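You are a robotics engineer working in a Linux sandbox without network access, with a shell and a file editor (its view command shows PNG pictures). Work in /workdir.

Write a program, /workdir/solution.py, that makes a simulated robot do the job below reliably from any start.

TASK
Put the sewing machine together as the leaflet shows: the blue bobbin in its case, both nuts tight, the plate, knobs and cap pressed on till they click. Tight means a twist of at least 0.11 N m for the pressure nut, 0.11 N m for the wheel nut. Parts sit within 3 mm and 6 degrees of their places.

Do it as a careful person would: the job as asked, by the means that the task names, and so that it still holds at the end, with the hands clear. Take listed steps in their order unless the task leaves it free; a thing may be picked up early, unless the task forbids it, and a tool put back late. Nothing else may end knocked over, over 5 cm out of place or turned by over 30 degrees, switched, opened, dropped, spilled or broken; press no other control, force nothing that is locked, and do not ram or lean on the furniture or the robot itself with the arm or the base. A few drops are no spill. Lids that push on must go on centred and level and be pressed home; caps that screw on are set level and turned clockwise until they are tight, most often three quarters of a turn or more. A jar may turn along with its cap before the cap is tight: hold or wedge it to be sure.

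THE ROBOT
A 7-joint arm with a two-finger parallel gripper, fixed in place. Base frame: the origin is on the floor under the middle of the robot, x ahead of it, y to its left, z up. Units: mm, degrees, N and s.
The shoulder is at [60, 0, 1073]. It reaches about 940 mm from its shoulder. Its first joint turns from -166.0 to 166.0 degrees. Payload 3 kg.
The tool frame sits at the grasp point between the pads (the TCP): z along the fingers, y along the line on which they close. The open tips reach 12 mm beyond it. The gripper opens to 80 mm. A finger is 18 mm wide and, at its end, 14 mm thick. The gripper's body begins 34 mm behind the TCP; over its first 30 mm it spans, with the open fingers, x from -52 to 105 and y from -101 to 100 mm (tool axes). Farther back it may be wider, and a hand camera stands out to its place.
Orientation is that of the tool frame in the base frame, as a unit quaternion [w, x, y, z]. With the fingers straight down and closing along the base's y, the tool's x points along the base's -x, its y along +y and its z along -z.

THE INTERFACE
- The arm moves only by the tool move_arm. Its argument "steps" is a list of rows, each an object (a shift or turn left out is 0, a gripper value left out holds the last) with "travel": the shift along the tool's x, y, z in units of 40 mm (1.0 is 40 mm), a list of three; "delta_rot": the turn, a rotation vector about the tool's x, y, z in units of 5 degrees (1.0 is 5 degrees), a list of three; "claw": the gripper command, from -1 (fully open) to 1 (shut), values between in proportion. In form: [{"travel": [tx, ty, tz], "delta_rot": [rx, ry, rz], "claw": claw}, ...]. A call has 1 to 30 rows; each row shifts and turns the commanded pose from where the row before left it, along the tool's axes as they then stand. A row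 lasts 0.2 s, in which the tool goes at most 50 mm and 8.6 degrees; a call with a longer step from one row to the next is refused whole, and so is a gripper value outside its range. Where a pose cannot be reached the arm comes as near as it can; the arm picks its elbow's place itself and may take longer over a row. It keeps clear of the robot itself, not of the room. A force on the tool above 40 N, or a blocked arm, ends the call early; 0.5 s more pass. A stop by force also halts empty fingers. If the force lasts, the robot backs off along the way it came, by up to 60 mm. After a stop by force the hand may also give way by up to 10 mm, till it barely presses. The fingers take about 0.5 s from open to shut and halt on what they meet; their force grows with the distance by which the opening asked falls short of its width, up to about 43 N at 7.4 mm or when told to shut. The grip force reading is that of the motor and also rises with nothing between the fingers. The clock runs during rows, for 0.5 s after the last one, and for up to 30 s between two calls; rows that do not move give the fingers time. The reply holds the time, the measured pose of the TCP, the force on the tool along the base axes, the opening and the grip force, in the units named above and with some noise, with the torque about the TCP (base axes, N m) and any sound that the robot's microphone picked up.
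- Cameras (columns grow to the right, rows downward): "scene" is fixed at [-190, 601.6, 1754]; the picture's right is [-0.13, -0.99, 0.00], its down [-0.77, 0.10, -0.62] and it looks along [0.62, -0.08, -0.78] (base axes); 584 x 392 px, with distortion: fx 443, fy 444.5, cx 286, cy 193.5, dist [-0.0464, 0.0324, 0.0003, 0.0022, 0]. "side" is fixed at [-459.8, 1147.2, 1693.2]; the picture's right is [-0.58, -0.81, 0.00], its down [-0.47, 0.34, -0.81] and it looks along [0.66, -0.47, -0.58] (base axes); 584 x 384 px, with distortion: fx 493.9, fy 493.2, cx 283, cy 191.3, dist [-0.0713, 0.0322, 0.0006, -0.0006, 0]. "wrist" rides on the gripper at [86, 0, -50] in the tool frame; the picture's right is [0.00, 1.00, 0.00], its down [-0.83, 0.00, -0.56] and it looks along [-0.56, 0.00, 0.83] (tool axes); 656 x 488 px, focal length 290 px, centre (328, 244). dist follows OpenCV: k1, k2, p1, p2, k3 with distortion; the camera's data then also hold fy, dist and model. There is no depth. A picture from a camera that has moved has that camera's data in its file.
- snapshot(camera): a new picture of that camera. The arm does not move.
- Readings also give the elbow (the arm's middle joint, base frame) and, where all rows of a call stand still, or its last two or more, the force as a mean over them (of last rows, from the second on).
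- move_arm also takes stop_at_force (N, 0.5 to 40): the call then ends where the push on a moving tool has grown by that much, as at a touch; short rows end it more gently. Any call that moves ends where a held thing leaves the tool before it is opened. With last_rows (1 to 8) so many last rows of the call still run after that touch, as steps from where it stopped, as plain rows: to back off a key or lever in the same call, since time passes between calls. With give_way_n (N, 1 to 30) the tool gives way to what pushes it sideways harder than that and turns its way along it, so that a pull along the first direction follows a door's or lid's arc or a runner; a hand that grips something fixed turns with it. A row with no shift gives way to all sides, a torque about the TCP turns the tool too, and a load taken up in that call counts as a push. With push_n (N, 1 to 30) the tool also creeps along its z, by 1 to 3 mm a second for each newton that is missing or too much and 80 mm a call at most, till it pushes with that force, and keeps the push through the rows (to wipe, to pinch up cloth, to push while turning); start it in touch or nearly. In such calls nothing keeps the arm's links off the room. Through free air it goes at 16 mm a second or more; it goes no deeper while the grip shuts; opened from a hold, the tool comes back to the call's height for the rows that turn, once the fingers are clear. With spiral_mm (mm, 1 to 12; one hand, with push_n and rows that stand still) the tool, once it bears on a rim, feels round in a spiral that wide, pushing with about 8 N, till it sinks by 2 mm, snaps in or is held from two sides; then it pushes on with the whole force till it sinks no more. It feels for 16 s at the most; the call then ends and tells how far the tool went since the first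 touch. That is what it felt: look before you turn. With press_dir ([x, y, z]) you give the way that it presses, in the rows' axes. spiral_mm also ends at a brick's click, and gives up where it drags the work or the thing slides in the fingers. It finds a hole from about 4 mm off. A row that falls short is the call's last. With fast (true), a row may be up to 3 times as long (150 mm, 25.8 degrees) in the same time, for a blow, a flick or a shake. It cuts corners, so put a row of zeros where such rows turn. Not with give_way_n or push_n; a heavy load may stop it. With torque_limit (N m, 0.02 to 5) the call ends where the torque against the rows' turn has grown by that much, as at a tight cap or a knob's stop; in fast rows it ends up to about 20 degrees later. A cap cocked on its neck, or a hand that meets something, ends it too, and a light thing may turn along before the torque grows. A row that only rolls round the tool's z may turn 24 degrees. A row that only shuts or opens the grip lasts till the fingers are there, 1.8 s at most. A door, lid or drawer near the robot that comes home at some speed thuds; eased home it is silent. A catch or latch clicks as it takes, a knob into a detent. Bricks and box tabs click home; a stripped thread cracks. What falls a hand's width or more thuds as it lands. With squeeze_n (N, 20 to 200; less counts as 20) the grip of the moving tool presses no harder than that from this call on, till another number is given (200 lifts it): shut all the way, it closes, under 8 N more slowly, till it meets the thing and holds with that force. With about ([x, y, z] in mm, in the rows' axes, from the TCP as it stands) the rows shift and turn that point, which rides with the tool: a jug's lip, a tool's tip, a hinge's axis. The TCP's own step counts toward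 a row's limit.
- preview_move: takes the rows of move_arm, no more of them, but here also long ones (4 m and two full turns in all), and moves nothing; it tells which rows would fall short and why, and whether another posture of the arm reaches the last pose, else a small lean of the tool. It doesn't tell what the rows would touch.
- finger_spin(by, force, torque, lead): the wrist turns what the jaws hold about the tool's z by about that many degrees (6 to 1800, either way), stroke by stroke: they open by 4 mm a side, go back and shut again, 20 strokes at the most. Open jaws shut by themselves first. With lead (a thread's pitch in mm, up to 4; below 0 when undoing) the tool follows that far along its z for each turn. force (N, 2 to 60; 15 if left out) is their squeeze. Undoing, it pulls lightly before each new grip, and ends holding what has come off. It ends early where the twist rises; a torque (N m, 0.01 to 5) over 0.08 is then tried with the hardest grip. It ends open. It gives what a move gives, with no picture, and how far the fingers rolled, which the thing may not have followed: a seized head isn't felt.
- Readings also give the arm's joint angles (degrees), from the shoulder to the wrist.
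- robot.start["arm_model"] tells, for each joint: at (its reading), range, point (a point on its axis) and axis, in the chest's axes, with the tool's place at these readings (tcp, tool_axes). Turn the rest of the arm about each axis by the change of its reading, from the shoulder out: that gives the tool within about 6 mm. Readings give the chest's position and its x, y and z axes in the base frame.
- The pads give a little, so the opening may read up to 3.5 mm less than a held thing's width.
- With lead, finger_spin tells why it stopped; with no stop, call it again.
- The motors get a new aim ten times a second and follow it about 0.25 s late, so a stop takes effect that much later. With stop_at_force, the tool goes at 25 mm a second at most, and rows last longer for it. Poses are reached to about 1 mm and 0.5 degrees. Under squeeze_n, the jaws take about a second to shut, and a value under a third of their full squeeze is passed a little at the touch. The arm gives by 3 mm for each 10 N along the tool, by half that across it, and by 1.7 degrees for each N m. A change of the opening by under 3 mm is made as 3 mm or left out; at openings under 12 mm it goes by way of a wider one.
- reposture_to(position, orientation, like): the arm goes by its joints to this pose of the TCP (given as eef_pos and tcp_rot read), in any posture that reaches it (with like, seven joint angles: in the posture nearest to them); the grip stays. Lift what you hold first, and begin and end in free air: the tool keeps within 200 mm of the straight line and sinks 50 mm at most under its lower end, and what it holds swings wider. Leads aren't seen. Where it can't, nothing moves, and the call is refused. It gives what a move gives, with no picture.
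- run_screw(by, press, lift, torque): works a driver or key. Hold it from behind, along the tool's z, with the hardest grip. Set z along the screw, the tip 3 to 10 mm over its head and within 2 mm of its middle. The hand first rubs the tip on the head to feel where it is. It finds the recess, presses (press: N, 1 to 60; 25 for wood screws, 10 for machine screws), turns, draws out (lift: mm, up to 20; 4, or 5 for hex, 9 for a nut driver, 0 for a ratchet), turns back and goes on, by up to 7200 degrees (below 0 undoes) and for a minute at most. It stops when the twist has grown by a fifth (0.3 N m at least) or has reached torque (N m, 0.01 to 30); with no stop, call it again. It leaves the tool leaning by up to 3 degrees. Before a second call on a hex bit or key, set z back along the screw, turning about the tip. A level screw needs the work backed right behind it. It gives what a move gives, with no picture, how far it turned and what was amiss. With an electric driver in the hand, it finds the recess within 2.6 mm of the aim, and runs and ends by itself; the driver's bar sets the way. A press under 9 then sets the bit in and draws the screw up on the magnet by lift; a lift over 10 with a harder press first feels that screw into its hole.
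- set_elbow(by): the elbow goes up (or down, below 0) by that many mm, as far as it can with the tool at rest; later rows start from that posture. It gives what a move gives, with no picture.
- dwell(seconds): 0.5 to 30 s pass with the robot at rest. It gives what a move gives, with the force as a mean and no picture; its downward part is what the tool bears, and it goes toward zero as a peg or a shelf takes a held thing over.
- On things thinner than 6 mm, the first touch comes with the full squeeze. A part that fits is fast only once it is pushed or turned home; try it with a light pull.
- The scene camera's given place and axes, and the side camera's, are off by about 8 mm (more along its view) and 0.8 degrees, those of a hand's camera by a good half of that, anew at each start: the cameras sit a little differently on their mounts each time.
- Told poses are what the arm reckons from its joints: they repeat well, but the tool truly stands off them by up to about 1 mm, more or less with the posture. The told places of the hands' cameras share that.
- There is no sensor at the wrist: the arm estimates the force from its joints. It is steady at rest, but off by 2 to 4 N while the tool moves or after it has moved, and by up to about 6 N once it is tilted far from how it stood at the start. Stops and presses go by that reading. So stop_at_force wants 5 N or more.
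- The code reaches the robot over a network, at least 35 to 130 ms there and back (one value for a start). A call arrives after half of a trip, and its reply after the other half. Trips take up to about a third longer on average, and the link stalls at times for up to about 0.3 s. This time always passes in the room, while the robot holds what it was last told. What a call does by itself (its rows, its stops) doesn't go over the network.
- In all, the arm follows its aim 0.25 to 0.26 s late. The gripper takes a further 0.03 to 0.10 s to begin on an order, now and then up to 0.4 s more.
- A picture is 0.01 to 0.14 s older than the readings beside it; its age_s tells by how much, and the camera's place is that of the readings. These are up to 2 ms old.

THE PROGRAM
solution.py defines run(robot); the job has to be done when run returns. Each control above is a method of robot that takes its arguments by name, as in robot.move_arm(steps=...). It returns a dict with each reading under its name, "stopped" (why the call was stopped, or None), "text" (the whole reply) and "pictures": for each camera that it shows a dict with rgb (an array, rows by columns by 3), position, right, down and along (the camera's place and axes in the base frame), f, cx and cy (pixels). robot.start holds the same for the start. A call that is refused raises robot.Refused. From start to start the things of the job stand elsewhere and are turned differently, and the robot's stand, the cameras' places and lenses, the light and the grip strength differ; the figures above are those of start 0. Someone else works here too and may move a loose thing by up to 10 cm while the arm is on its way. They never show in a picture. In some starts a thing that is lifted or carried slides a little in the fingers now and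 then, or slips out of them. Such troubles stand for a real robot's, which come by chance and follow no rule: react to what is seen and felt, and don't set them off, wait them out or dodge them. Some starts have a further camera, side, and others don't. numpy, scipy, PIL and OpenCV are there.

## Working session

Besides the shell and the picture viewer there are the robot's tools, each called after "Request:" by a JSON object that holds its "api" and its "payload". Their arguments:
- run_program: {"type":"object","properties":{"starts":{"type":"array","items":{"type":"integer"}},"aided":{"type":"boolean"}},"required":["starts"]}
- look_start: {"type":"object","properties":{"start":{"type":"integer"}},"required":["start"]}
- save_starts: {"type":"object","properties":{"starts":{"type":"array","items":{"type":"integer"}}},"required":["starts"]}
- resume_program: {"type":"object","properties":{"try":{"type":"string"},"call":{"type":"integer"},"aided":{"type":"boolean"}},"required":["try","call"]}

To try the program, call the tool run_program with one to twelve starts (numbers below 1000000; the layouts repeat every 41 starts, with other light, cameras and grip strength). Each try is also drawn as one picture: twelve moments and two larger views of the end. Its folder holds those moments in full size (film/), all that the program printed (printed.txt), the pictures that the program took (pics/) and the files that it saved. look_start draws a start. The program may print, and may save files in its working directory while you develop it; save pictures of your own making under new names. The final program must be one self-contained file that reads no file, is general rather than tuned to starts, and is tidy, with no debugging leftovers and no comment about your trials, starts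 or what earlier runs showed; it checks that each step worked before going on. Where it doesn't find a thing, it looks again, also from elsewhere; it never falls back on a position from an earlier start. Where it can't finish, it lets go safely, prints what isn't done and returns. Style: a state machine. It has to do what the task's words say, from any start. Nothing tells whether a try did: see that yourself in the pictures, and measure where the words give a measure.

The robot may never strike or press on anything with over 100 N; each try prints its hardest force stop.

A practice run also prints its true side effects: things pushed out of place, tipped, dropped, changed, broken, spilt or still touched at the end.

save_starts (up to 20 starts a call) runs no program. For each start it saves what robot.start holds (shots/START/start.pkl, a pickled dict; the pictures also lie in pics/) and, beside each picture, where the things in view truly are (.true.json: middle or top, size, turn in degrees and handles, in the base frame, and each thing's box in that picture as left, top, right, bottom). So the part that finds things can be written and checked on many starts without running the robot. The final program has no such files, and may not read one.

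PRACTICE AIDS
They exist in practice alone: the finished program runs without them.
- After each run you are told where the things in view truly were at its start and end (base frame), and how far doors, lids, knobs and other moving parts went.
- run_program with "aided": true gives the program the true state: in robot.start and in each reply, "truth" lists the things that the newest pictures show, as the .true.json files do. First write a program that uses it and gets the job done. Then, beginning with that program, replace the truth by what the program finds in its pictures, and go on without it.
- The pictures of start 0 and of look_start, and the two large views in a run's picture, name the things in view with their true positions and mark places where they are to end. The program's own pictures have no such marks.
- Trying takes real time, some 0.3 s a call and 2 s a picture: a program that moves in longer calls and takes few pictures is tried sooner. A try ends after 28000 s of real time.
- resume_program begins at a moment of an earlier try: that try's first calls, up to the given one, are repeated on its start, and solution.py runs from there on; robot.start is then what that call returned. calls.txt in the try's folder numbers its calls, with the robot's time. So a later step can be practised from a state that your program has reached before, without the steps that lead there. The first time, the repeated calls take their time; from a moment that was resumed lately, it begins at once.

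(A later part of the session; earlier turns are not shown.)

```bash
cd /workdir && ls -la . src dev runs && cat src/a_head.py src/b_model.py
```

```text
.:
total 76
drwxr-xr-x  8 agent agent  4096 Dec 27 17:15 .
drwxr-xr-x 22 root  root   4096 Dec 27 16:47 ..
drwxr-xr-x  2 agent agent  4096 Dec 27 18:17 dev
drwxr-xr-x  2 agent agent  4096 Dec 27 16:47 pics
drwxr-xr-x 14 agent agent  4096 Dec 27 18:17 runs
drwxr-xr-x 46 agent agent  4096 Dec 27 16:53 shots
-rw-r--r--  1 agent agent 44981 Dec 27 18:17 solution.py
drwxr-xr-x  2 agent agent  4096 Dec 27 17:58 src
drwxr-xr-x  3 agent agent  4096 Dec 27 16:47 start0

dev:
total 24552
drwxr-xr-x 2 agent agent     4096 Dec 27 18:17 .
drwxr-xr-x 8 agent agent     4096 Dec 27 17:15 ..
-rw-r--r-- 1 agent agent      689 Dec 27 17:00 ba0.py
-rw-r--r-- 1 agent agent     2833 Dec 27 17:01 ba1.py
-rw-r--r-- 1 agent agent      556 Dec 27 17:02 ba2.py
-rw-r--r-- 1 agent agent     2604 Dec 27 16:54 base.py
-rw-r--r-- 1 agent agent    19086 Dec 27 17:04 coarse.pkl
-rw-r--r-- 1 agent agent     2505 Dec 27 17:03 coarse.py
-rw-r--r-- 1 agent agent     2207 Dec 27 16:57 col.py
-rw-r--r-- 1 agent agent     1099 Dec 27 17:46 drawlay.py
-rw-r--r-- 1 agent agent      838 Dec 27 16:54 e1.py
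-rw-r--r-- 1 agent agent     2426 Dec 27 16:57 e2.py
-rw-r--r-- 1 agent agent     2640 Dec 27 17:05 e3.py
-rw-r--r-- 1 agent agent      584 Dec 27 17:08 e4.py
-rw-r--r-- 1 agent agent     2884 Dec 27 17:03 ef.py
-rw-r--r-- 1 agent agent     1085 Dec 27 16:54 geo.py
-rw-r--r-- 1 agent agent     8120 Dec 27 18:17 job0.py
-rw-r--r-- 1 agent agent     1649 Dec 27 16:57 kin.py
-rw-r--r-- 1 agent agent     4065 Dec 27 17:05 lay.pkl
-rw-r--r-- 1 agent agent     1283 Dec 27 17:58 lib.py
-rw-r--r-- 1 agent agent      602 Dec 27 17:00 mont.py
-rw-r--r-- 1 agent agent     1475 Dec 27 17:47 p1.py
-rw-r--r-- 1 agent agent      677 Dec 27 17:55 p2.py
-rw-r--r-- 1 agent agent     1045 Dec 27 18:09 p3.py
-rw-r--r-- 1 agent agent      991 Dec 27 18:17 p4.py
-rw-r--r-- 1 agent agent     1009 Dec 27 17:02 pl.py
-rw-r--r-- 1 agent agent      294 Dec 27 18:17 pr.sh
-rw-r--r-- 1 agent agent     1894 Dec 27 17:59 prof.py
-rw-r--r-- 1 agent agent     1343 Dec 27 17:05 reach.py
-rw-r--r-- 1 agent agent     1009 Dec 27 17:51 t1.py
-rw-r--r-- 1 agent agent     1257 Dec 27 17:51 t2.py
-rw-r--r-- 1 agent agent      447 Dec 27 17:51 t3.py
-rw-r--r-- 1 agent agent     1063 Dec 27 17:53 t4.py
-rw-r--r-- 1 agent agent      809 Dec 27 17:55 t5.py
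-rw-r--r-- 1 agent agent      585 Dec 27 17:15 truthlay.py
-rw-r--r-- 1 agent agent 24975602 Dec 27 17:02 views24.pkl

runs:
total 56
drwxr-xr-x 14 agent agent 4096 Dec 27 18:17 .
drwxr-xr-x  8 agent agent 4096 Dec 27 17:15 ..
drwxr-xr-x  3 agent agent 4096 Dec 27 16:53 004_start9
drwxr-xr-x  4 agent agent 4096 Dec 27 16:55 005_start24
drwxr-xr-x  4 agent agent 4096 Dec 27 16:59 006_start24
drwxr-xr-x  4 agent agent 4096 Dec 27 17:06 007_start24
drwxr-xr-x  4 agent agent 4096 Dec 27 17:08 008_start24
drwxr-xr-x  4 agent agent 4096 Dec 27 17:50 009_start24
drwxr-xr-x  4 agent agent 4096 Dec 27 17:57 010_start0
drwxr-xr-x  4 agent agent 4096 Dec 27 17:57 010_start10
drwxr-xr-x  4 agent agent 4096 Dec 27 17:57 010_start24
drwxr-xr-x  4 agent agent 4096 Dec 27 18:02 011_start24
drwxr-xr-x  4 agent agent 4096 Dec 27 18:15 012_start29
drwxr-xr-x  4 agent agent 4096 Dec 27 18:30 013_start29

src:
total 60
drwxr-xr-x 2 agent agent 4096 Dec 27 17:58 .
drwxr-xr-x 8 agent agent 4096 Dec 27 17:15 ..
-rw-r--r-- 1 agent agent 1891 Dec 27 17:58 a_head.py
-rw-r--r-- 1 agent agent 5039 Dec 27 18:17 b_model.py
-rw-r--r-- 1 agent agent 8141 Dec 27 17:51 c_kin.py
-rw-r--r-- 1 agent agent 6009 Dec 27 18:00 d_arm.py
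-rw-r--r-- 1 agent agent 4604 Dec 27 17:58 e_view.py
-rw-r--r-- 1 agent agent 5423 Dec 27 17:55 f_machine.py
-rw-r--r-- 1 agent agent 4763 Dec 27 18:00 g_outline.py
"""Put the sewing machine together in the order of its leaflet.

Lengths are in mm, angles in degrees, poses are 4 x 4 matrices. Once the machine is found,
all poses are in its frame: the origin lies on the table under the middle of its base,
x points to the hand wheel's end, y to the back and z up.
"""
from dataclasses import dataclass
from functools import cached_property

import cv2
import numpy as np
from scipy.optimize import least_squares
from scipy.spatial.transform import Rotation

X, Y, Z = np.eye(3)


class Trouble(Exception):
    """A step did not go as it should."""


# ---------------------------------------------------------------- geometry

def unit(v):
    v = np.asarray(v, float)
    return v / np.linalg.norm(v, axis=-1, keepdims=True)


def pose(position=(0, 0, 0), axes=np.eye(3)):
    T = np.eye(4)
    T[:3, :3], T[:3, 3] = axes, position
    return T


def turn(vector):
    """The pose that is turned about the origin by this rotation vector."""
    return pose(axes=Rotation.from_rotvec(np.array(vector, float), degrees=True).as_matrix())


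def turn_of(T):
    return Rotation.from_matrix(T[..., :3, :3]).as_rotvec(degrees=True)


def square(axes):
    u, _, vt = np.linalg.svd(axes)
    return u @ vt


def aimed(position, z, x):
    """The pose at a position with its z along z and its x as near to x as can be."""
    z = unit(z)
    x = unit(np.asarray(x, float) - z * np.dot(x, z))
    return pose(position, np.column_stack([x, np.cross(z, x), z]))


def carry(T, points):
    return np.asarray(points, float) @ T[:3, :3].T + T[:3, 3]


def between(A, B, share):
    step = turn(turn_of(inv(A) @ B) * share)
    return pose(A[:3, 3] + (B[:3, 3] - A[:3, 3]) * share, (A @ step)[:3, :3])


def lattice(*spans):
    return np.stack(np.meshgrid(*spans, indexing="ij"), -1).reshape(-1, len(spans)).astype(float)


inv = np.linalg.inv
norm = np.linalg.norm


# ---------------------------------------------------------------- the machine and its parts

@dataclass(frozen=True, eq=False)
class Part:
    """A part's frame lies in the middle of the side that goes on first; its z points away."""
    name: str
    radius: float
    height: float
    width: float        # where the fingers take it
    tips: float         # height of the finger tips over its foot
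    leans: tuple        # of the hand against its axis, the best first
    seat: np.ndarray    # where it belongs
    entry: float        # how far over its seat it first meets the machine
    fixing: str


def upright(x, y, z):
    return pose((x, y, z))


WELL = (-154.0, -12.0)
STEEP = (0, 15, 30, 40)
PARTS = (
    Part("bobbin case", 17.5, 16, 35, 10, (-10,), upright(*WELL, 34.8), 17, "drop"),
    Part("wound bobbin", 10.5, 11.5, 21, 6, (-10,), upright(*WELL, 39), 12, "drop"),
    Part("cover plate", 41, 16, 26, 5, (-10,), upright(*WELL, 52), 3, "click"),
    Part("presser spring", 6.5, 20, 13, 6, STEEP, upright(-79, 6, 232), 34, "slide"),
    Part("pressure nut", 11.5, 14, 23, 2, (0,), upright(-79, 6, 252), 14, "screw"),
    Part("stitch knob", 19, 22, 38, 5, STEEP, aimed((114, -35.8, 125), -Y, Z), 14, "click"),
    Part("tension knob", 14, 20, 28, 5, STEEP, aimed((-77, -27.5, 165), -Y, Z), 14, "click"),
    Part("hand wheel", 52, 36, 32, 17, STEEP + (45,), aimed((162, 0, 200), X, Z), 46, "slide"),
    Part("wheel nut", 16, 17, 32, 2, STEEP + (45,), aimed((198, 0, 200), X, Z), 10, "screw"),
    Part("empty bobbin", 10.5, 11.5, 21, 2, STEEP, upright(117, 0, 240), 13, "slide"),
    Part("thread reel", 15.5, 44, 31, 24, STEEP, upright(24, 0, 227.7), 56.3, "slide"),
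    Part("reel cap", 13, 15, 26, 2, STEEP, upright(24, 0, 271.7), 12.3, "click"),
)


class Solid:
    """An obstacle: a box with these half sizes about its frame, widened by `rim` all round its z."""

    def __init__(self, frame, half, rim=0.0):
        self.middle = frame[:3, 3].astype(np.float32)
        self.axes = frame[:3, :3].astype(np.float32)
        self.half = np.array(half, np.float32)
        self.rim = np.float32(rim)
        self.reach = np.abs(self.axes) @ (self.half + (rim, rim, 0))

    def distance(self, points):
        out = np.maximum(np.abs((points - self.middle) @ self.axes) - self.half, 0)
        return np.hypot(np.maximum(np.hypot(out[..., 0], out[..., 1]) - self.rim, 0), out[..., 2])

    def hides(self, eye, points):
        """Whether its box stands between the eye and each of the points."""
        start, rays = (eye - self.middle) @ self.axes, (points - eye) @ self.axes + 1e-9
        half = self.half + (self.rim, self.rim, 0)
        one, other = (-half - start) / rays, (half - start) / rays
        enter, leave = np.minimum(one, other).max(-1), np.maximum(one, other).min(-1)
        return (enter < leave) & (enter < 1) & (leave > 0)


def block(x0, x1, y0, y1, z0, z1):
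    low, high = np.array([x0, y0, z0]), np.array([x1, y1, z1])
    return Solid(pose((low + high) / 2), (high - low) / 2)


def rod(start, end, radius):
    along = np.subtract(end, start)
    return Solid(aimed(np.add(start, end) / 2, along, (0.6, 0.7, 0.4)), (0, 0, norm(along) / 2), radius)


def solids_of(part, T):
    """The obstacles that a part is at this pose."""
    if part.name == "cover plate":
        return [Solid(T @ pose(Z * 1.5), (30, 28, 1.5)), Solid(T @ pose(Z * 8), (4.5, 13, 8))]
    if part.name == "hand wheel":
        return [rod(T[:3, 3], carry(T, Z * 16), 52), rod(T[:3, 3], carry(T, Z * 36), 16)]
    return [rod(T[:3, 3], carry(T, Z * part.height), part.radius)]


TABLE = block(-600, 660, -275, 460, -60, 0)
MACHINE = [
    block(-205, 205, -100, 100, 0, 27),         # base
    block(-192, 192, -88, 88, 0, 55),           # bed
    block(-105, -54, -27, 27, 120, 232),        # head
    block(-100, -62, -26, 16, 55, 120),         # needle and presser foot
    block(-63, -51, -42, -26, 205, 225),        # take-up lever
    rod((-54, 0, 200), (50, 0, 200), 30),       # arm
    rod((50, 0, 200), (162, 0, 200), 37),
    rod((117, 0, 55), (117, 0, 200), 38),       # column
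    rod((117, 0, 55), (117, 0, 80), 50),
    rod((162, 0, 200), (208, 0, 200), 6),       # shaft
    rod((-77, -27, 165), (-77, -42, 165), 4),   # knob spindles
    rod((114, -35, 125), (114, -50, 125), 4),
    rod((-79, 6, 230), (-79, 6, 266), 3),       # presser post, reel pin, winder
    rod((24, 0, 228), (24, 0, 284), 3),
    rod((117, 0, 235), (117, 0, 253), 3),
]
LEAFLET = pose((-315, 264, 0)) @ turn(Z * 10)
ROOM = [
    Solid(LEAFLET @ pose((0, -96, 0)) @ turn(X * -30) @ pose((0, 60, 155)), (215, 60, 165)),
    block(640, 900, -900, 900, -700, 2000),     # walls
    block(-900, 900, 445, 900, -700, 2000),
]


def grip_pose(part, lean):
    """The tool in the frame of a part that it holds; leaning above 0 lifts the camera."""
    s, c = np.sin(np.radians(lean)), np.cos(np.radians(lean))
    pad = part.tips + 8 * c + 9 * abs(s)
    return aimed((0, 0, pad), (s, 0, -c), (c, 0, s)) @ pose((0, 0, -4))
```

```bash
cd /workdir && cat src/c_kin.py src/d_arm.py
```

```text
# ---------------------------------------------------------------- kinematics and clearance

def shell(x0, x1, y0, y1, z0, z1, radius):
    """Balls (x, y, z, radius) that line the inside of a box."""
    spans = [np.linspace(a + radius, b - radius, int(np.ceil((b - a - 2 * radius) / (2.2 * radius))) + 1)
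             for a, b in ((x0, x1), (y0, y1), (z0, z1))]
    points = lattice(*spans)
    outer = ((points == points.min(0)) | (points == points.max(0))).any(1)
    return np.column_stack([points[outer], np.full(outer.sum(), radius)])


HAND = np.vstack([
    shell(-19, 19, -101, 101, -51, -37, 7),
    shell(-29, 29, -102, 102, -60, -43, 8),
    shell(-35, 35, -104, 104, -126, -51, 14),
    shell(-53, -26, -17, 17, -100, -44, 6),      # block opposite the camera
    shell(78, 108, -19, 19, -88, -51, 7),        # camera
    shell(28, 88, -16, 16, -112, -72, 14),       # its bracket
])
FINGER = np.vstack([shell(-9, 9, 0, 14, -8, 12, 3), shell(-10, 10, 0, 20, -22, -6, 4), shell(-10, 10, 0, 26, -36, -20, 5)])
# Link, middle (from the shoulder, with all joints at zero) and radius.
ARM = np.array([
    (3, 0, 0, 100, 60), (3, 0, 0, 170, 60), (3, 0, 0, 240, 60),
    (3, 82.5, -55, 316, 60), (3, 82.5, 0, 316, 60), (3, 82.5, 55, 316, 60),
    (5, 0, 0, 390, 60), (5, 0, 0, 440, 60), (5, 0, 0, 490, 60), (5, 0, 25, 540, 52),
    (5, 0, 60, 580, 45), (5, 0, 80, 620, 40), (5, 0, 85, 660, 42), (5, 0, 70, 700, 58),
    (6, 0, 0, 700, 56), (6, -45, 0, 700, 52), (6, -88, 0, 680, 52), (6, -88, 0, 730, 50),
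    (7, -88, 0, 772, 50), (7, -88, 0, 790, 47),
])


def fingers(opening):
    one = FINGER + (0, opening / 2, 0, 0)
    return np.vstack([one, one * (1, -1, 1, 1)])


def gap(points, radii, obstacles):
    """The least distance from each set of balls (sets x balls x 3) to the obstacles, up to 60 mm."""
    points = points.astype(np.float32)
    low, high = points.min(1) - radii.max() - 60, points.max(1) + radii.max() + 60
    least = np.full(len(points), 60.0)
    for solid in obstacles:
        near = ((low < solid.middle + solid.reach) & (high > solid.middle - solid.reach)).all(1)
        if near.any():
            least[near] = np.minimum(least[near], (solid.distance(points[near]) - radii).min(1))
    return least


def tool_gap(tools, balls, obstacles):
    """The same for balls that ride with the tool, at each of its poses."""
    points = balls[:, :3] @ tools[:, :3, :3].transpose(0, 2, 1) + tools[:, None, :3, 3]
    return gap(points, balls[:, 3], obstacles)


class Kinematics:
    """The arm model, for many postures at once, in the frame that `origin` gives in the base."""

    def __init__(self, start, origin):
        model = start["arm_model"]
        chest = inv(origin) @ pose(start["chest position"], square(np.array(start["chest axes"]).T))
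        self.low, self.high = np.array(model["range"]).T
        self.points = carry(chest, model["point"])
        self.axes = unit(model["axis"]) @ chest[:3, :3].T
        at_zero = self.links(-np.array([model["at"]]))[0]
        self.tool = at_zero[7] @ chest @ pose(model["tcp"], square(np.array(model["tool_axes"]).T))
        self.points = np.array([carry(T, p) for T, p in zip(at_zero, self.points)])
        self.axes = np.array([T[:3, :3] @ a for T, a in zip(at_zero, self.axes)])
        self.shoulder = self.points[0]
        self.ahead = chest[:3, :3]
        self.balls = ARM[:, 1:4] @ self.ahead.T + self.shoulder

    def links(self, q):
        """How far each link is displaced by these joint angles."""
        K = np.cross(np.eye(3), self.axes[:, None])
        angle = np.radians(q)[..., None, None]
        steps = np.zeros((len(q), 7, 4, 4))
        steps[..., :3, :3] = np.eye(3) + np.sin(angle) * K + (1 - np.cos(angle)) * (K @ K)
        steps[..., :3, 3] = self.points - (steps[..., :3, :3] @ self.points[..., None])[..., 0]
        steps[..., 3, 3] = 1
        links = [np.tile(np.eye(4), (len(q), 1, 1))]
        for j in range(7):
            links.append(links[-1] @ steps[:, j])
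        return np.stack(links, 1)

    def forward(self, q):
        return self.links(np.atleast_2d(q))[:, 7] @ self.tool

    def jacobian(self, q):
        links = self.links(q)
        tools = links[:, 7] @ self.tool
        axes = (links[:, :7, :3, :3] @ self.axes[..., None])[..., 0]
        points = (links[:, :7, :3, :3] @ self.points[..., None])[..., 0] + links[:, :7, :3, 3]
        columns = np.concatenate([np.cross(axes, tools[:, None, :3, 3] - points), 200 * axes], -1)
        return tools, columns.transpose(0, 2, 1)

    def strain(self, q):
        """How awkward a posture is: near the joints' ends, stretched, or with the elbow aside."""
        near = np.maximum(25 - np.minimum(q - self.low, self.high - q), 0) / 12
        stretched = np.maximum(55 - q[..., 3], 0) / 15
        return (near ** 2).sum(-1) + stretched ** 2 + (q[..., 2] / 70) ** 2 + (q[..., 4] / 160) ** 2

    def solve(self, goals, q, rounds=20, relax=0):
        """Joint angles for the goals, from the seeds q; the first `relax` rounds also ease the posture."""
        q = np.array(q, float)
        low, high = self.low + 4, self.high - 4
        low[3] = 28
        for n in range(rounds + 1):
            tools, J = self.jacobian(q)
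            twist = np.radians(turn_of(goals[:, :3, :3] @ tools[:, :3, :3].transpose(0, 2, 1)))
            miss = np.column_stack([goals[:, :3, 3] - tools[:, :3, 3], 200 * twist])
            size = norm(miss, axis=1)
            if n == rounds or (n >= relax and size.max() < 0.05):
                return q, size < 0.5
            miss *= np.minimum(1, 120 / (size + 1e-9))[:, None]
            ease = np.zeros_like(q)
            if n < relax:
                slope = self.strain(q[:, None] + np.eye(7)) - self.strain(q[:, None] - np.eye(7))
                ease = np.radians(np.clip(-120 * slope, -6, 6))
            free = np.ones_like(q)
            for _ in range(2):
                Jf = J * free[:, None]
                rest = miss[..., None] - Jf @ ease[..., None]
                Jt = Jf.transpose(0, 2, 1)
                step = np.degrees((Jt @ np.linalg.solve(Jf @ Jt + 60 * np.eye(6), rest))[..., 0] + ease * free)
                free = free * ~(((q <= low) & (step < 0)) | ((q >= high) & (step > 0)))
            q = np.clip(q + step * free, low, high)

    def postures(self, goals):
        """Easy postures for the goals: which goal each one reaches, and its joint angles."""
        local = (goals[:, :3, 3] - 200 * goals[:, :3, 2] - self.shoulder) @ self.ahead
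        bearing = np.degrees(np.arctan2(local[:, 1], local[:, 0]))
        seeds = np.array([(-0.7 * j3, 15, j3, 100, j5, 100, j7) for j3, j5 in ((0, 0), (35, -70), (-35, 70))
                          for j7 in (-150, -45, 60)], float)
        index = np.repeat(np.arange(len(goals)), len(seeds))
        q = np.tile(seeds, (len(goals), 1))
        q[:, 0] += bearing[index]
        q, reached = self.solve(goals[index], q, rounds=36, relax=24)
        index, q = index[reached], q[reached]
        _, distinct = np.unique(np.column_stack([index, np.round(q / 25)]), axis=0, return_index=True)
        return index[distinct], q[distinct]

    def arm_gap(self, q, obstacles):
        links = self.links(q)[:, ARM[:, 0].astype(int)]
        points = (links[..., :3, :3] @ self.balls[..., None])[..., 0] + links[..., :3, 3]
        return gap(points, ARM[:, 4], obstacles)

    def follow(self, tracks, obstacles):
        """For tracks of tool poses (tracks x poses): which can be gone through, from what posture, at what cost."""
        index, first = self.postures(tracks[:, -1])
        if not len(index):
            return index, first, np.zeros(0)
        q, cost, good = first, np.zeros(len(index)), np.ones(len(index), bool)
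        for k in reversed(range(tracks.shape[1])):
            before = q
            q, reached = self.solve(tracks[index, k], q)
            room = self.arm_gap(q, obstacles)
            good &= reached & (room > 12) & (np.abs(q - before).max(1) < 45)
            cost = np.maximum(cost, self.strain(q) + (np.maximum(45 - room, 0) / 15) ** 2)
        return index[good], q[good], cost[good]


# ---------------------------------------------------------------- the arm

class Arm:
    """Moves the arm, keeps track of the pose it was told, and steers round the obstacles."""

    def __init__(self, robot):
        self.robot = robot
        self.reading = robot.start
        self.origin = np.eye(4)
        self.kinematics = Kinematics(robot.start, self.origin)
        self.aim = self.tool
        self.load = np.zeros((0, 4))
        self.dice = np.random.default_rng(0)

    def work_in(self, origin):
        self.aim = inv(origin) @ self.origin @ self.aim
        self.origin = origin
        self.kinematics = Kinematics(self.robot.start, origin)

    @property
    def tool(self):
        w, x, y, z = self.reading["tcp_rot"]
        return inv(self.origin) @ pose(self.reading["eef_pos"], Rotation.from_quat([x, y, z, w]).as_matrix())

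    @property
    def joints(self):
        return np.array(self.reading["joint angles"])

    @property
    def opening(self):
        return self.reading["grip_width"]

    @property
    def force(self):
        return np.array(self.reading["ft_force"]) @ self.origin[:3, :3]

    @property
    def torque(self):
        return np.array(self.reading["ft_torque"]) @ self.origin[:3, :3]

    def send(self, rows, **options):
        self.reading = self.robot.move_arm(steps=rows, **options)
        return self.reading["stopped"]

    def glide(self, *goals, pace=20.0, swing=6.0, **options):
        """Go through the poses in straight lines, by `pace` mm a row; tells why it stopped, if it did."""
        stations = [self.aim]
        for goal in goals:
            start = stations[-1]
            whole = inv(start) @ goal
            count = int(np.ceil(max(norm(whole[:3, 3]) / pace, norm(turn_of(whole)) / swing, 1e-6)))
            stations += [between(start, goal, k / count) for k in range(1, count + 1)]
        for first in range(0, len(stations) - 1, 30):
            leg = np.array(stations[first:first + 31])
            steps = inv(leg[:-1]) @ leg[1:]
            rows = [{"travel": (step[:3, 3] / 40).tolist(), "delta_rot": (turn_of(step) / 5).tolist()} for step in steps]
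            stopped = self.send(rows, **options)
            self.aim = self.nearest_on(leg) if stopped else leg[-1]
            if stopped:
                return stopped
        return None

    def nearest_on(self, stations):
        """A stopped call leaves the commanded pose on its line, as far along as the tool got."""
        line = np.array([between(a, b, share) for a, b in zip(stations, stations[1:]) for share in np.linspace(0, 1, 21)])
        off = inv(line) @ self.tool
        distance = np.hypot(norm(off[:, :3, 3], axis=1), norm(turn_of(off), axis=1))
        return line[distance.argmin()] if distance.min() < 3 else self.tool

    def open_to(self, width):
        self.send([{"claw": float(np.clip(1 - width / 40, -1, 1))}])

    def shut(self, squeeze=200):
        self.send([{"claw": 1.0}, {}], squeeze_n=squeeze)

    def gaps(self, q, obstacles):
        """How much room the arm, the hand and its load have in each posture."""
        tools = self.kinematics.forward(q)
        balls = np.vstack([HAND, fingers(self.opening), self.load])
        stand = rod(self.kinematics.shoulder - Z * 1000, self.kinematics.shoulder + Z * 90, 110)
        return np.minimum(self.kinematics.arm_gap(q, obstacles), tool_gap(tools, balls, obstacles + [stand]))

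    def route(self, end, obstacles):
        """Postures that lead to `end` on straight lines in joint space, with room to spare."""
        start = self.joints
        ends = np.array([start, end])
        places, room = self.kinematics.forward(ends)[:, :3, 3], self.gaps(ends, obstacles)

        def clear(a, b):
            q = np.linspace(a, b, int(np.abs((b - a) * (1, 1, 1, 1, 0.5, 0.5, 0.3)).max() / 2.5) + 3)
            away = norm(self.kinematics.forward(q)[:, None, :3, 3] - places, axis=2)
            wanted = np.minimum((np.minimum(room * 0.7, room - 1) + away * 0.15).min(1), 35)
            return all((self.gaps(q[k::4], obstacles) >= wanted[k::4]).all() for k in (2, 0, 1, 3) if k < len(q))

        if clear(start, end):
            return [end]
        lift = np.array([0, -1, 0, -0.3, 0, 0, 0])
        for spread in np.linspace(0, 30, 200):
            noise = self.dice.normal(0, spread, (2, 7)) * (0.6, 0.5, 0.5, 0.6, 1, 1, 1)
            share = self.dice.uniform(0, 0.35, 2)
            vias = [start + (end - start) * share[0], end + (start - end) * share[1]] + noise
            vias = np.clip(vias + lift * self.dice.uniform(5, 15 + spread, (2, 1)),
                           self.kinematics.low + 12, self.kinematics.high - 12)
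            if clear(start, vias[0]) and clear(vias[1], end) and clear(*vias):
                return [*vias, end]
        raise Trouble("no free way for the arm")

    def travel(self, goal, q, obstacles):
        """Go to the pose `goal` in the posture q."""
        here = self.joints
        for corner in self.route(q, obstacles):
            count = int(np.ceil(np.abs((corner - here) / (40, 30, 40, 40, 60, 60, 150)).max() + 1e-6))
            for station in np.linspace(here, corner, count + 1)[1:]:
                self.reposture(goal if np.allclose(station, q) else self.kinematics.forward(station)[0], station)
            here = corner

    def reposture(self, goal, q):
        in_base = self.origin @ goal
        x, y, z, w = Rotation.from_matrix(in_base[:3, :3]).as_quat().tolist()
        try:
            self.reading = self.robot.reposture_to(position=in_base[:3, 3].tolist(), orientation=[w, x, y, z],
                                                   like=q.tolist())
            stopped = self.reading["stopped"]
            self.aim = self.tool if stopped else goal
        except self.robot.Refused:
            stopped = self.glide(*self.kinematics.forward(np.linspace(self.joints, q, 7)[1:-1]), goal, pace=35)
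        if stopped:
            raise Trouble(f"the arm was stopped on its way: {stopped}")
```

```bash
cd /workdir && cat src/e_view.py src/f_machine.py src/g_outline.py
```

```text
# ---------------------------------------------------------------- pictures

def told_pose(picture):
    return pose(picture["position"], square(np.column_stack([picture[k] for k in ("right", "down", "along")])))


class View:
    """A picture, and the pose of the camera that took it."""

    def __init__(self, picture, tcp=None, opening=80.0):
        self.rgb = picture["rgb"].astype(np.float32)
        self.focal = np.array([picture["f"], picture.get("fy", picture["f"])])
        self.centre = np.array([picture["cx"], picture["cy"]], float)
        self.bend = np.array(picture.get("dist", np.zeros(5)), float)
        self.told = self.pose = told_pose(picture)
        self.tcp = tcp
        self.opening = opening
        self.tool = None

    @property
    def eye(self):
        return self.pose[:3, 3]

    def project(self, points):
        local = (np.asarray(points, float) - self.eye) @ self.pose[:3, :3]
        flat = local[..., :2] / np.maximum(local[..., 2:], 1e-3)
        if self.bend.any():
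            square_radius = np.minimum((flat ** 2).sum(-1, keepdims=True), 1)
            flat = flat * (1 + square_radius * (self.bend[0] + square_radius * self.bend[1]))
        return np.clip(flat * self.focal + self.centre, -1e4, 1e4)

    def on_level(self, pixel, z):
        """Where the ray through a pixel meets the level z, or None."""
        flat = (np.asarray(pixel) - self.centre) / self.focal
        ray = self.pose[:3, :3] @ (*flat / (1 + self.bend[0] * flat @ flat), 1)
        reach = (z - self.eye[2]) / ray[2]
        return self.eye + ray * reach if 0 < reach < 2500 else None

    def shows(self, points, margin=2):
        pixels = self.project(points)
        return ((pixels > margin) & (pixels < np.array(self.rgb.shape[1::-1]) - 1 - margin)).all(-1)

    def sees(self, points, solids=()):
        """Whether the points are in the picture, and hidden neither by the fingers nor by the solids."""
        seen = self.shows(points)
        for solid in (*solids, *finger_solids(self.tool, self.opening)):
            seen &= ~solid.hides(self.eye, points)
        return seen

    @cached_property
    def slopes(self):
        """The colour gradients' products xx, xy and yy at each pixel."""
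        soft = cv2.GaussianBlur(np.sqrt(self.rgb + 8) * 22, (0, 0), 0.6)
        dx, dy = (cv2.Scharr(soft, cv2.CV_32F, *order, scale=1 / 32) for order in ((1, 0), (0, 1)))
        return np.dstack([(dx * dx).sum(2), (dx * dy).sum(2), (dy * dy).sum(2)])

    def read(self, points, image=None):
        """The colours, or the values of a map of the picture, that are seen at the points."""
        return sample(self.rgb if image is None else image, self.project(points))


def finger_solids(tool, opening):
    spans = ((9.5, 7.5, 2, 11), (11, 13, -15, 8), (12, 22, -31, 10))
    return [Solid(tool @ pose((0, side * (opening / 2 + thick - 0.5), z)), (wide, thick, long))
            for side in (-1, 1) for wide, thick, z, long in spans]


def sample(image, pixels):
    grid = pixels.reshape(-1, pixels.shape[-2], 2).astype(np.float32)
    return cv2.remap(image, grid, None, cv2.INTER_LINEAR).reshape(pixels.shape[:-1] + image.shape[2:])


def level_grid(x0, x1, y0, y1, z, step):
    x, y = np.meshgrid(np.arange(x0, x1 + step / 2, step), np.arange(y0, y1 + step / 2, step))
    return np.stack([x, y, np.full(x.shape, float(z))], -1)


def summit(before, at, after):
    """Where a parabola through three values has its top, from the middle one."""
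    return (before - after) / (2 * np.minimum(before - 2 * at + after, -1e-9))


class Lens:
    """How the wrist camera sits on the hand; `error` is what has been found to differ from the told values."""

    def __init__(self, picture, tool):
        self.mount = inv(tool) @ told_pose(picture)
        self.error = np.zeros(9)

    def in_tool(self, error=None):
        error = self.error if error is None else error
        return self.mount @ pose(error[:3]) @ turn(error[3:6])

    def settle(self, view, origin, error=None):
        """Give a view its pose, and that of the tool, in the frame `origin`."""
        error = self.error if error is None else error
        axes = turn(error[6:])[:3, :3] @ view.told[:3, :3] @ self.mount[:3, :3].T
        view.tool = inv(origin) @ pose(view.tcp, axes)
        view.pose = view.tool @ self.in_tool(error)
        return view

    def tool_for(self, eye, target, up):
        """The tool pose from which the camera looks at a target."""
        ahead = unit(np.subtract(target, eye))
        return aimed(eye, ahead, np.cross(ahead, up)) @ inv(self.in_tool())


# ---------------------------------------------------------------- finding the machine

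TABLE_HEIGHT = 730.0
FELT = np.array([24, 0, 227.7])
DIAMONDS = lattice(-107.4 + 15.2 * np.arange(19), (-67, 67), (55.2,))
GOLD_SPOTS = lattice(np.linspace(-100, 165, 12), (-70, 70), (55,))
BLACK_SPOTS = np.vstack([lattice(np.linspace(-175, 175, 9), (-45, 45), (55,)),
                         lattice((-80, -10, 50, 90, 140), (0,), (195,)), lattice((-180, -135), (-75, 75), (55,))])
WOOD_SPOTS = np.vstack([lattice(np.linspace(-190, 190, 10), (-96, 96), (27,)),
                        lattice((-201, 201), (-70, -25, 25, 70), (27,))])
TABLE_SPOTS = np.vstack([lattice(np.linspace(-200, 200, 9), (-125, 125), (0,)),
                         lattice((-230, 230), (-80, -25, 25, 80), (0,))])


def felt_places(view, z):
    """The red patches of about the size of the felt under the reel pin."""
    r, g, b = np.moveaxis(cv2.GaussianBlur(view.rgb, (0, 0), 0.8), 2, 0)
    red = (r - g > 0.13 * r + 6) & (b > 0.8 * g) & (r > b + 8)
    count, _, stats, middles = cv2.connectedComponentsWithStats(red.astype(np.uint8))
    for k in range(1, count):
        place = view.on_level(middles[k], z)
        if place is not None and stats[k, 4] >= 6:
            if 12 < max(stats[k, 2:4]) * norm(place - view.eye) / view.focal[0] < 60:
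                yield place


def spot_machine(view, shoulder):
    """How well a view (in the base frame) shows the machine with its front to the robot, and its rough pose."""
    r, g, b = np.moveaxis(cv2.GaussianBlur(view.rgb, (0, 0), 1), 2, 0)
    light = (r + g + b) / 3 + 12
    looks = ((GOLD_SPOTS, ((r + g) / 2 - b) / light * 4 * (r > 0.98 * g)),
             (BLACK_SPOTS, (105 - light) / 35 * (np.abs(g - r) < 14)),
             (WOOD_SPOTS, (r - g) / light * 7), (TABLE_SPOTS, (g - r) / light * 9 * (light > 60)))
    looks = [(spots, np.clip(image, 0, 1)) for spots, image in looks]
    turns = np.array([turn(Z * yaw) @ pose(-FELT) for yaw in range(-180, 180, 2)])
    best = 0.0, None
    for felt in felt_places(view, TABLE_HEIGHT + FELT[2]):
        frames = pose(felt) @ turns
        score = (((shoulder - frames[:, :3, 3]) * frames[:, :3, 1]).sum(1) < -250).astype(float)
        for spots, image in looks:
            points = spots @ frames[:, :3, :3].transpose(0, 2, 1) + frames[:, None, :3, 3]
            score *= (view.read(points, image).mean(1) + 0.03) ** 0.25
        if score.max() > best[0]:
            best = score.max(), frames[score.argmax()]
    return best


def diamonds_in(view, lost):
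    """Which gold diamonds a view shows, and at which pixels. If `lost`, the felt tells which is which."""
    grid = level_grid(-160, 220, -120, 120, 55.2, 0.5)
    stamp = level_grid(-7, 7, -6, 6, 0, 0.5)
    stamp = cv2.GaussianBlur((np.abs(stamp) @ (1 / 5.5, 1 / 4, 0) < 1).astype(np.float32), (0, 0), 1.6)
    match = cv2.matchTemplate(view.read(grid, view.rgb[..., 0] - view.rgb[..., 2]), stamp, cv2.TM_CCOEFF_NORMED)
    corner = grid[12, 14]
    cells = (DIAMONDS - corner)[:, :2] * 2
    if lost:
        felts = [place for place in felt_places(view, FELT[2]) if norm(place - FELT) < 35]
        if not felts:
            return np.zeros(0, int), np.zeros((0, 2))
        felt = min(felts, key=lambda place: norm(place - FELT))
        turned = np.array([carry(turn(Z * yaw), DIAMONDS - FELT) + felt for yaw in np.arange(-5, 5.1, 0.25)])
        shifts = lattice(np.arange(-6, 6.1), np.arange(-10, 10.1), (0,))
        guesses = ((turned[:, None] + shifts[None, :, None] - corner)[..., :2] * 2).reshape(-1, len(DIAMONDS), 2)
        cells = guesses[(sample(np.maximum(match, 0), guesses) ** 3).sum(1).argmax()]
    found, places = [], []
    for k, (i, j) in enumerate(np.round(cells).astype(int)):
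        patch = match[max(j - 6, 0):j + 7, max(i - 6, 0):i + 7]
        if patch.shape != (13, 13):
            continue
        v, u = np.unravel_index(patch.argmax(), patch.shape)
        if patch[v, u] > 0.8 and 0 < u < 12 and 0 < v < 12:
            cell = i + u - 6 + summit(*patch[v, u - 1:u + 2]), j + v - 6 + summit(*patch[v - 1:v + 2, u]), 0
            place = corner + np.array(cell) / 2
            if view.shows(place + lattice((-7, 7), (-6, 6), (0,))).all():
                found.append(k)
                places.append(place)
    return np.array(found, int), view.project(np.reshape(places, (-1, 3)))


def calibrate(views, lens, origin):
    """Fit the camera's mount and the machine's pose to the diamonds; gives that pose, their count and the misfit."""
    def moved(x):
        return origin @ pose(x[9:12]) @ turn(Z * x[12])

    def misfit(x):
        misses = [lens.settle(view, moved(x), x[:9]).project(DIAMONDS[which]) - pixels for view, which, pixels in seen]
        return np.concatenate([np.concatenate(misses).ravel(), x[:9] / np.repeat((5, 0.5, 0.1), 3) * 0.6])

    x = np.concatenate([lens.error, np.zeros(4)])
    for lost in (True, False):
        seen = [(view, *diamonds_in(lens.settle(view, moved(x), x[:9]), lost)) for view in views]
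        seen = [sight for sight in seen if len(sight[1]) >= 5]
        if not seen:
            raise Trouble("the pattern on the machine's bed is not seen")
        fit = least_squares(misfit, x, loss="soft_l1", f_scale=0.3)
        x = fit.x
    lens.error = x[:9]
    for view in views:
        lens.settle(view, moved(x))
    return moved(x), len(seen), np.quantile(np.abs(fit.fun[:-9]), 0.8)


# ---------------------------------------------------------------- fitting a part's outline

# Circles as radius, height and the side from which they are seen; then the flank's radius and heights.
RINGS = {
    "bobbin case": ([(17.2, 15.7, "all"), (12.8, 16, "all"), (17.4, 1.5, "near")], (17.5, 2, 15)),
    "wound bobbin": ([(10.5, 11.4, "all"), (3, 11.5, "all"), (9.8, 0.8, "near")], (9.8, 1, 8)),
    "presser spring": ([(6.4, 19.2, "far"), (6.4, 0.8, "near")], (6.4, 1, 19)),
    "pressure nut": ([(11.4, 13.1, "far"), (10.6, 14, "near"), (3.3, 13.3, "all"), (11.4, 1, "near")], (11.4, 1, 13)),
    "stitch knob": ([(18.8, 20.2, "all"), (17.2, 22, "all")], (18.8, 1, 20)),
    "tension knob": ([(13.8, 18.2, "all"), (12.2, 20, "all")], (13.8, 1, 18)),
    "hand wheel": ([(43, 14, "all"), (16.2, 35.5, "all"), (6.3, 35.5, "all")], (16.2, 16, 35)),
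    "wheel nut": ([(15.8, 15.2, "all"), (14, 17, "all")], (15.8, 1, 15)),
    "empty bobbin": ([(10.5, 11.4, "all"), (3, 11.5, "all"), (10.5, 0.3, "near")], None),
    "thread reel": ([(15.5, 43.8, "all"), (3.3, 44, "all"), (14.4, 2, "near")], (14.4, 3, 38)),
    "reel cap": ([(12.9, 13.2, "all"), (11.2, 15, "all"), (12.9, 0.5, "near")], (12.9, 1, 13)),
}


def outline(part, eye):
    """Points on the edges that an eye sees of a part, and the edges' directions, all in the part's frame."""
    if part.name == "cover plate":
        t = np.linspace(-0.85, 0.85, 14)
        runs = [(lattice(30 * t, (-28, 28), (2.5,)), X), (lattice((-30, 30), 28 * t, (2.5,)), Y),
                (lattice((-4.5, 4.5), 13 * t[::2], (16,)), Y), (lattice(4.5 * t[::4], (-13, 13), (16,)), X)]
    else:
        rings, flank = RINGS[part.name]
        runs = []
        for radius, z, side in rings:
            angle = np.linspace(0, 2 * np.pi, int(20 + 2.5 * radius), endpoint=False)
            out = np.column_stack([np.cos(angle), np.sin(angle), 0 * angle])
            facing = out @ eye - radius
            out = out[{"all": np.full(len(out), True), "near": facing > 10, "far": facing < 20}[side]]
            runs.append((out * radius + Z * z, np.cross(Z, out)))
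        away = norm(eye[:2])
        if flank and away > 2.5 * flank[0]:
            for side in (-1, 1):
                out = carry(turn(Z * side * np.degrees(np.arccos(flank[0] / away))), eye * (1, 1, 0)) / away
                runs.append((out * flank[0] + lattice((0,), (0,), np.arange(flank[1], flank[2], 2.0)), Z))
    return np.vstack([points for points, _ in runs]), np.vstack([points * 0 + along for points, along in runs])


def edge_scores(view, points, directions, frames):
    """For each frame, how well edges in the picture run along the outline, from 0 to 1."""
    axes, places = frames[:, :3, :3].transpose(0, 2, 1), frames[:, None, :3, 3]
    pixels = view.project(points @ axes + places)
    tx, ty = np.moveaxis(unit(view.project((points + directions * 0.2) @ axes + places) - pixels + 1e-9), -1, 0)
    xx, xy, yy = np.moveaxis(sample(view.slopes, pixels), -1, 0)
    along = tx * tx * xx + 2 * tx * ty * xy + ty * ty * yy
    across = np.sqrt(np.maximum(xx + yy - 3 * along, 0))
    return (across / (across + 14)).mean(1)


def fit_outline(views, part, T, freedom, solids=(), step=1.0):
    """The pose near T at which a part's outline fits the views best, and how well.

    `freedom` tells how far to search along and about the part's x, y and z.
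    """
    freedom = np.array(freedom, float)
    steps = np.where(freedom > 0, step * np.repeat((1, 50 / max(part.radius, 14)), 3), 0)
    spans = [np.arange(-(far // by), far // by + 1) * by if by else (0.0,) for far, by in zip(freedom, steps)]
    best, score = np.zeros(6), 0.0
    for _ in range(4):
        changes = best + lattice(*spans)
        frames = np.tile(np.eye(4), (len(changes), 1, 1))
        frames[:, :3, 3] = changes[:, :3]
        frames[:, :3, :3] = Rotation.from_rotvec(changes[:, 3:], degrees=True).as_matrix()
        frames, middle = T @ frames, T @ pose(best[:3]) @ turn(best[3:])
        scores, weight = np.zeros(len(frames)), 1e-9
        for view in views:
            points, directions = outline(part, carry(inv(middle), view.eye))
            seen = view.sees(carry(middle, points), solids)
            if seen.sum() >= 12:
                chunks = np.array_split(frames, len(frames) // 2000 + 1)
                scores += seen.sum() * np.concatenate([edge_scores(view, points[seen], directions[seen], c) for c in chunks])
                weight += seen.sum()
        if not scores.any():
            return T, 0.0
        best, score = changes[scores.argmax()], scores.max() / weight
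        steps = steps / 2.5
        spans = [np.arange(-2, 3) * by if by else (0.0,) for by in steps]
    return T @ pose(best[:3]) @ turn(best[3:]), score
```

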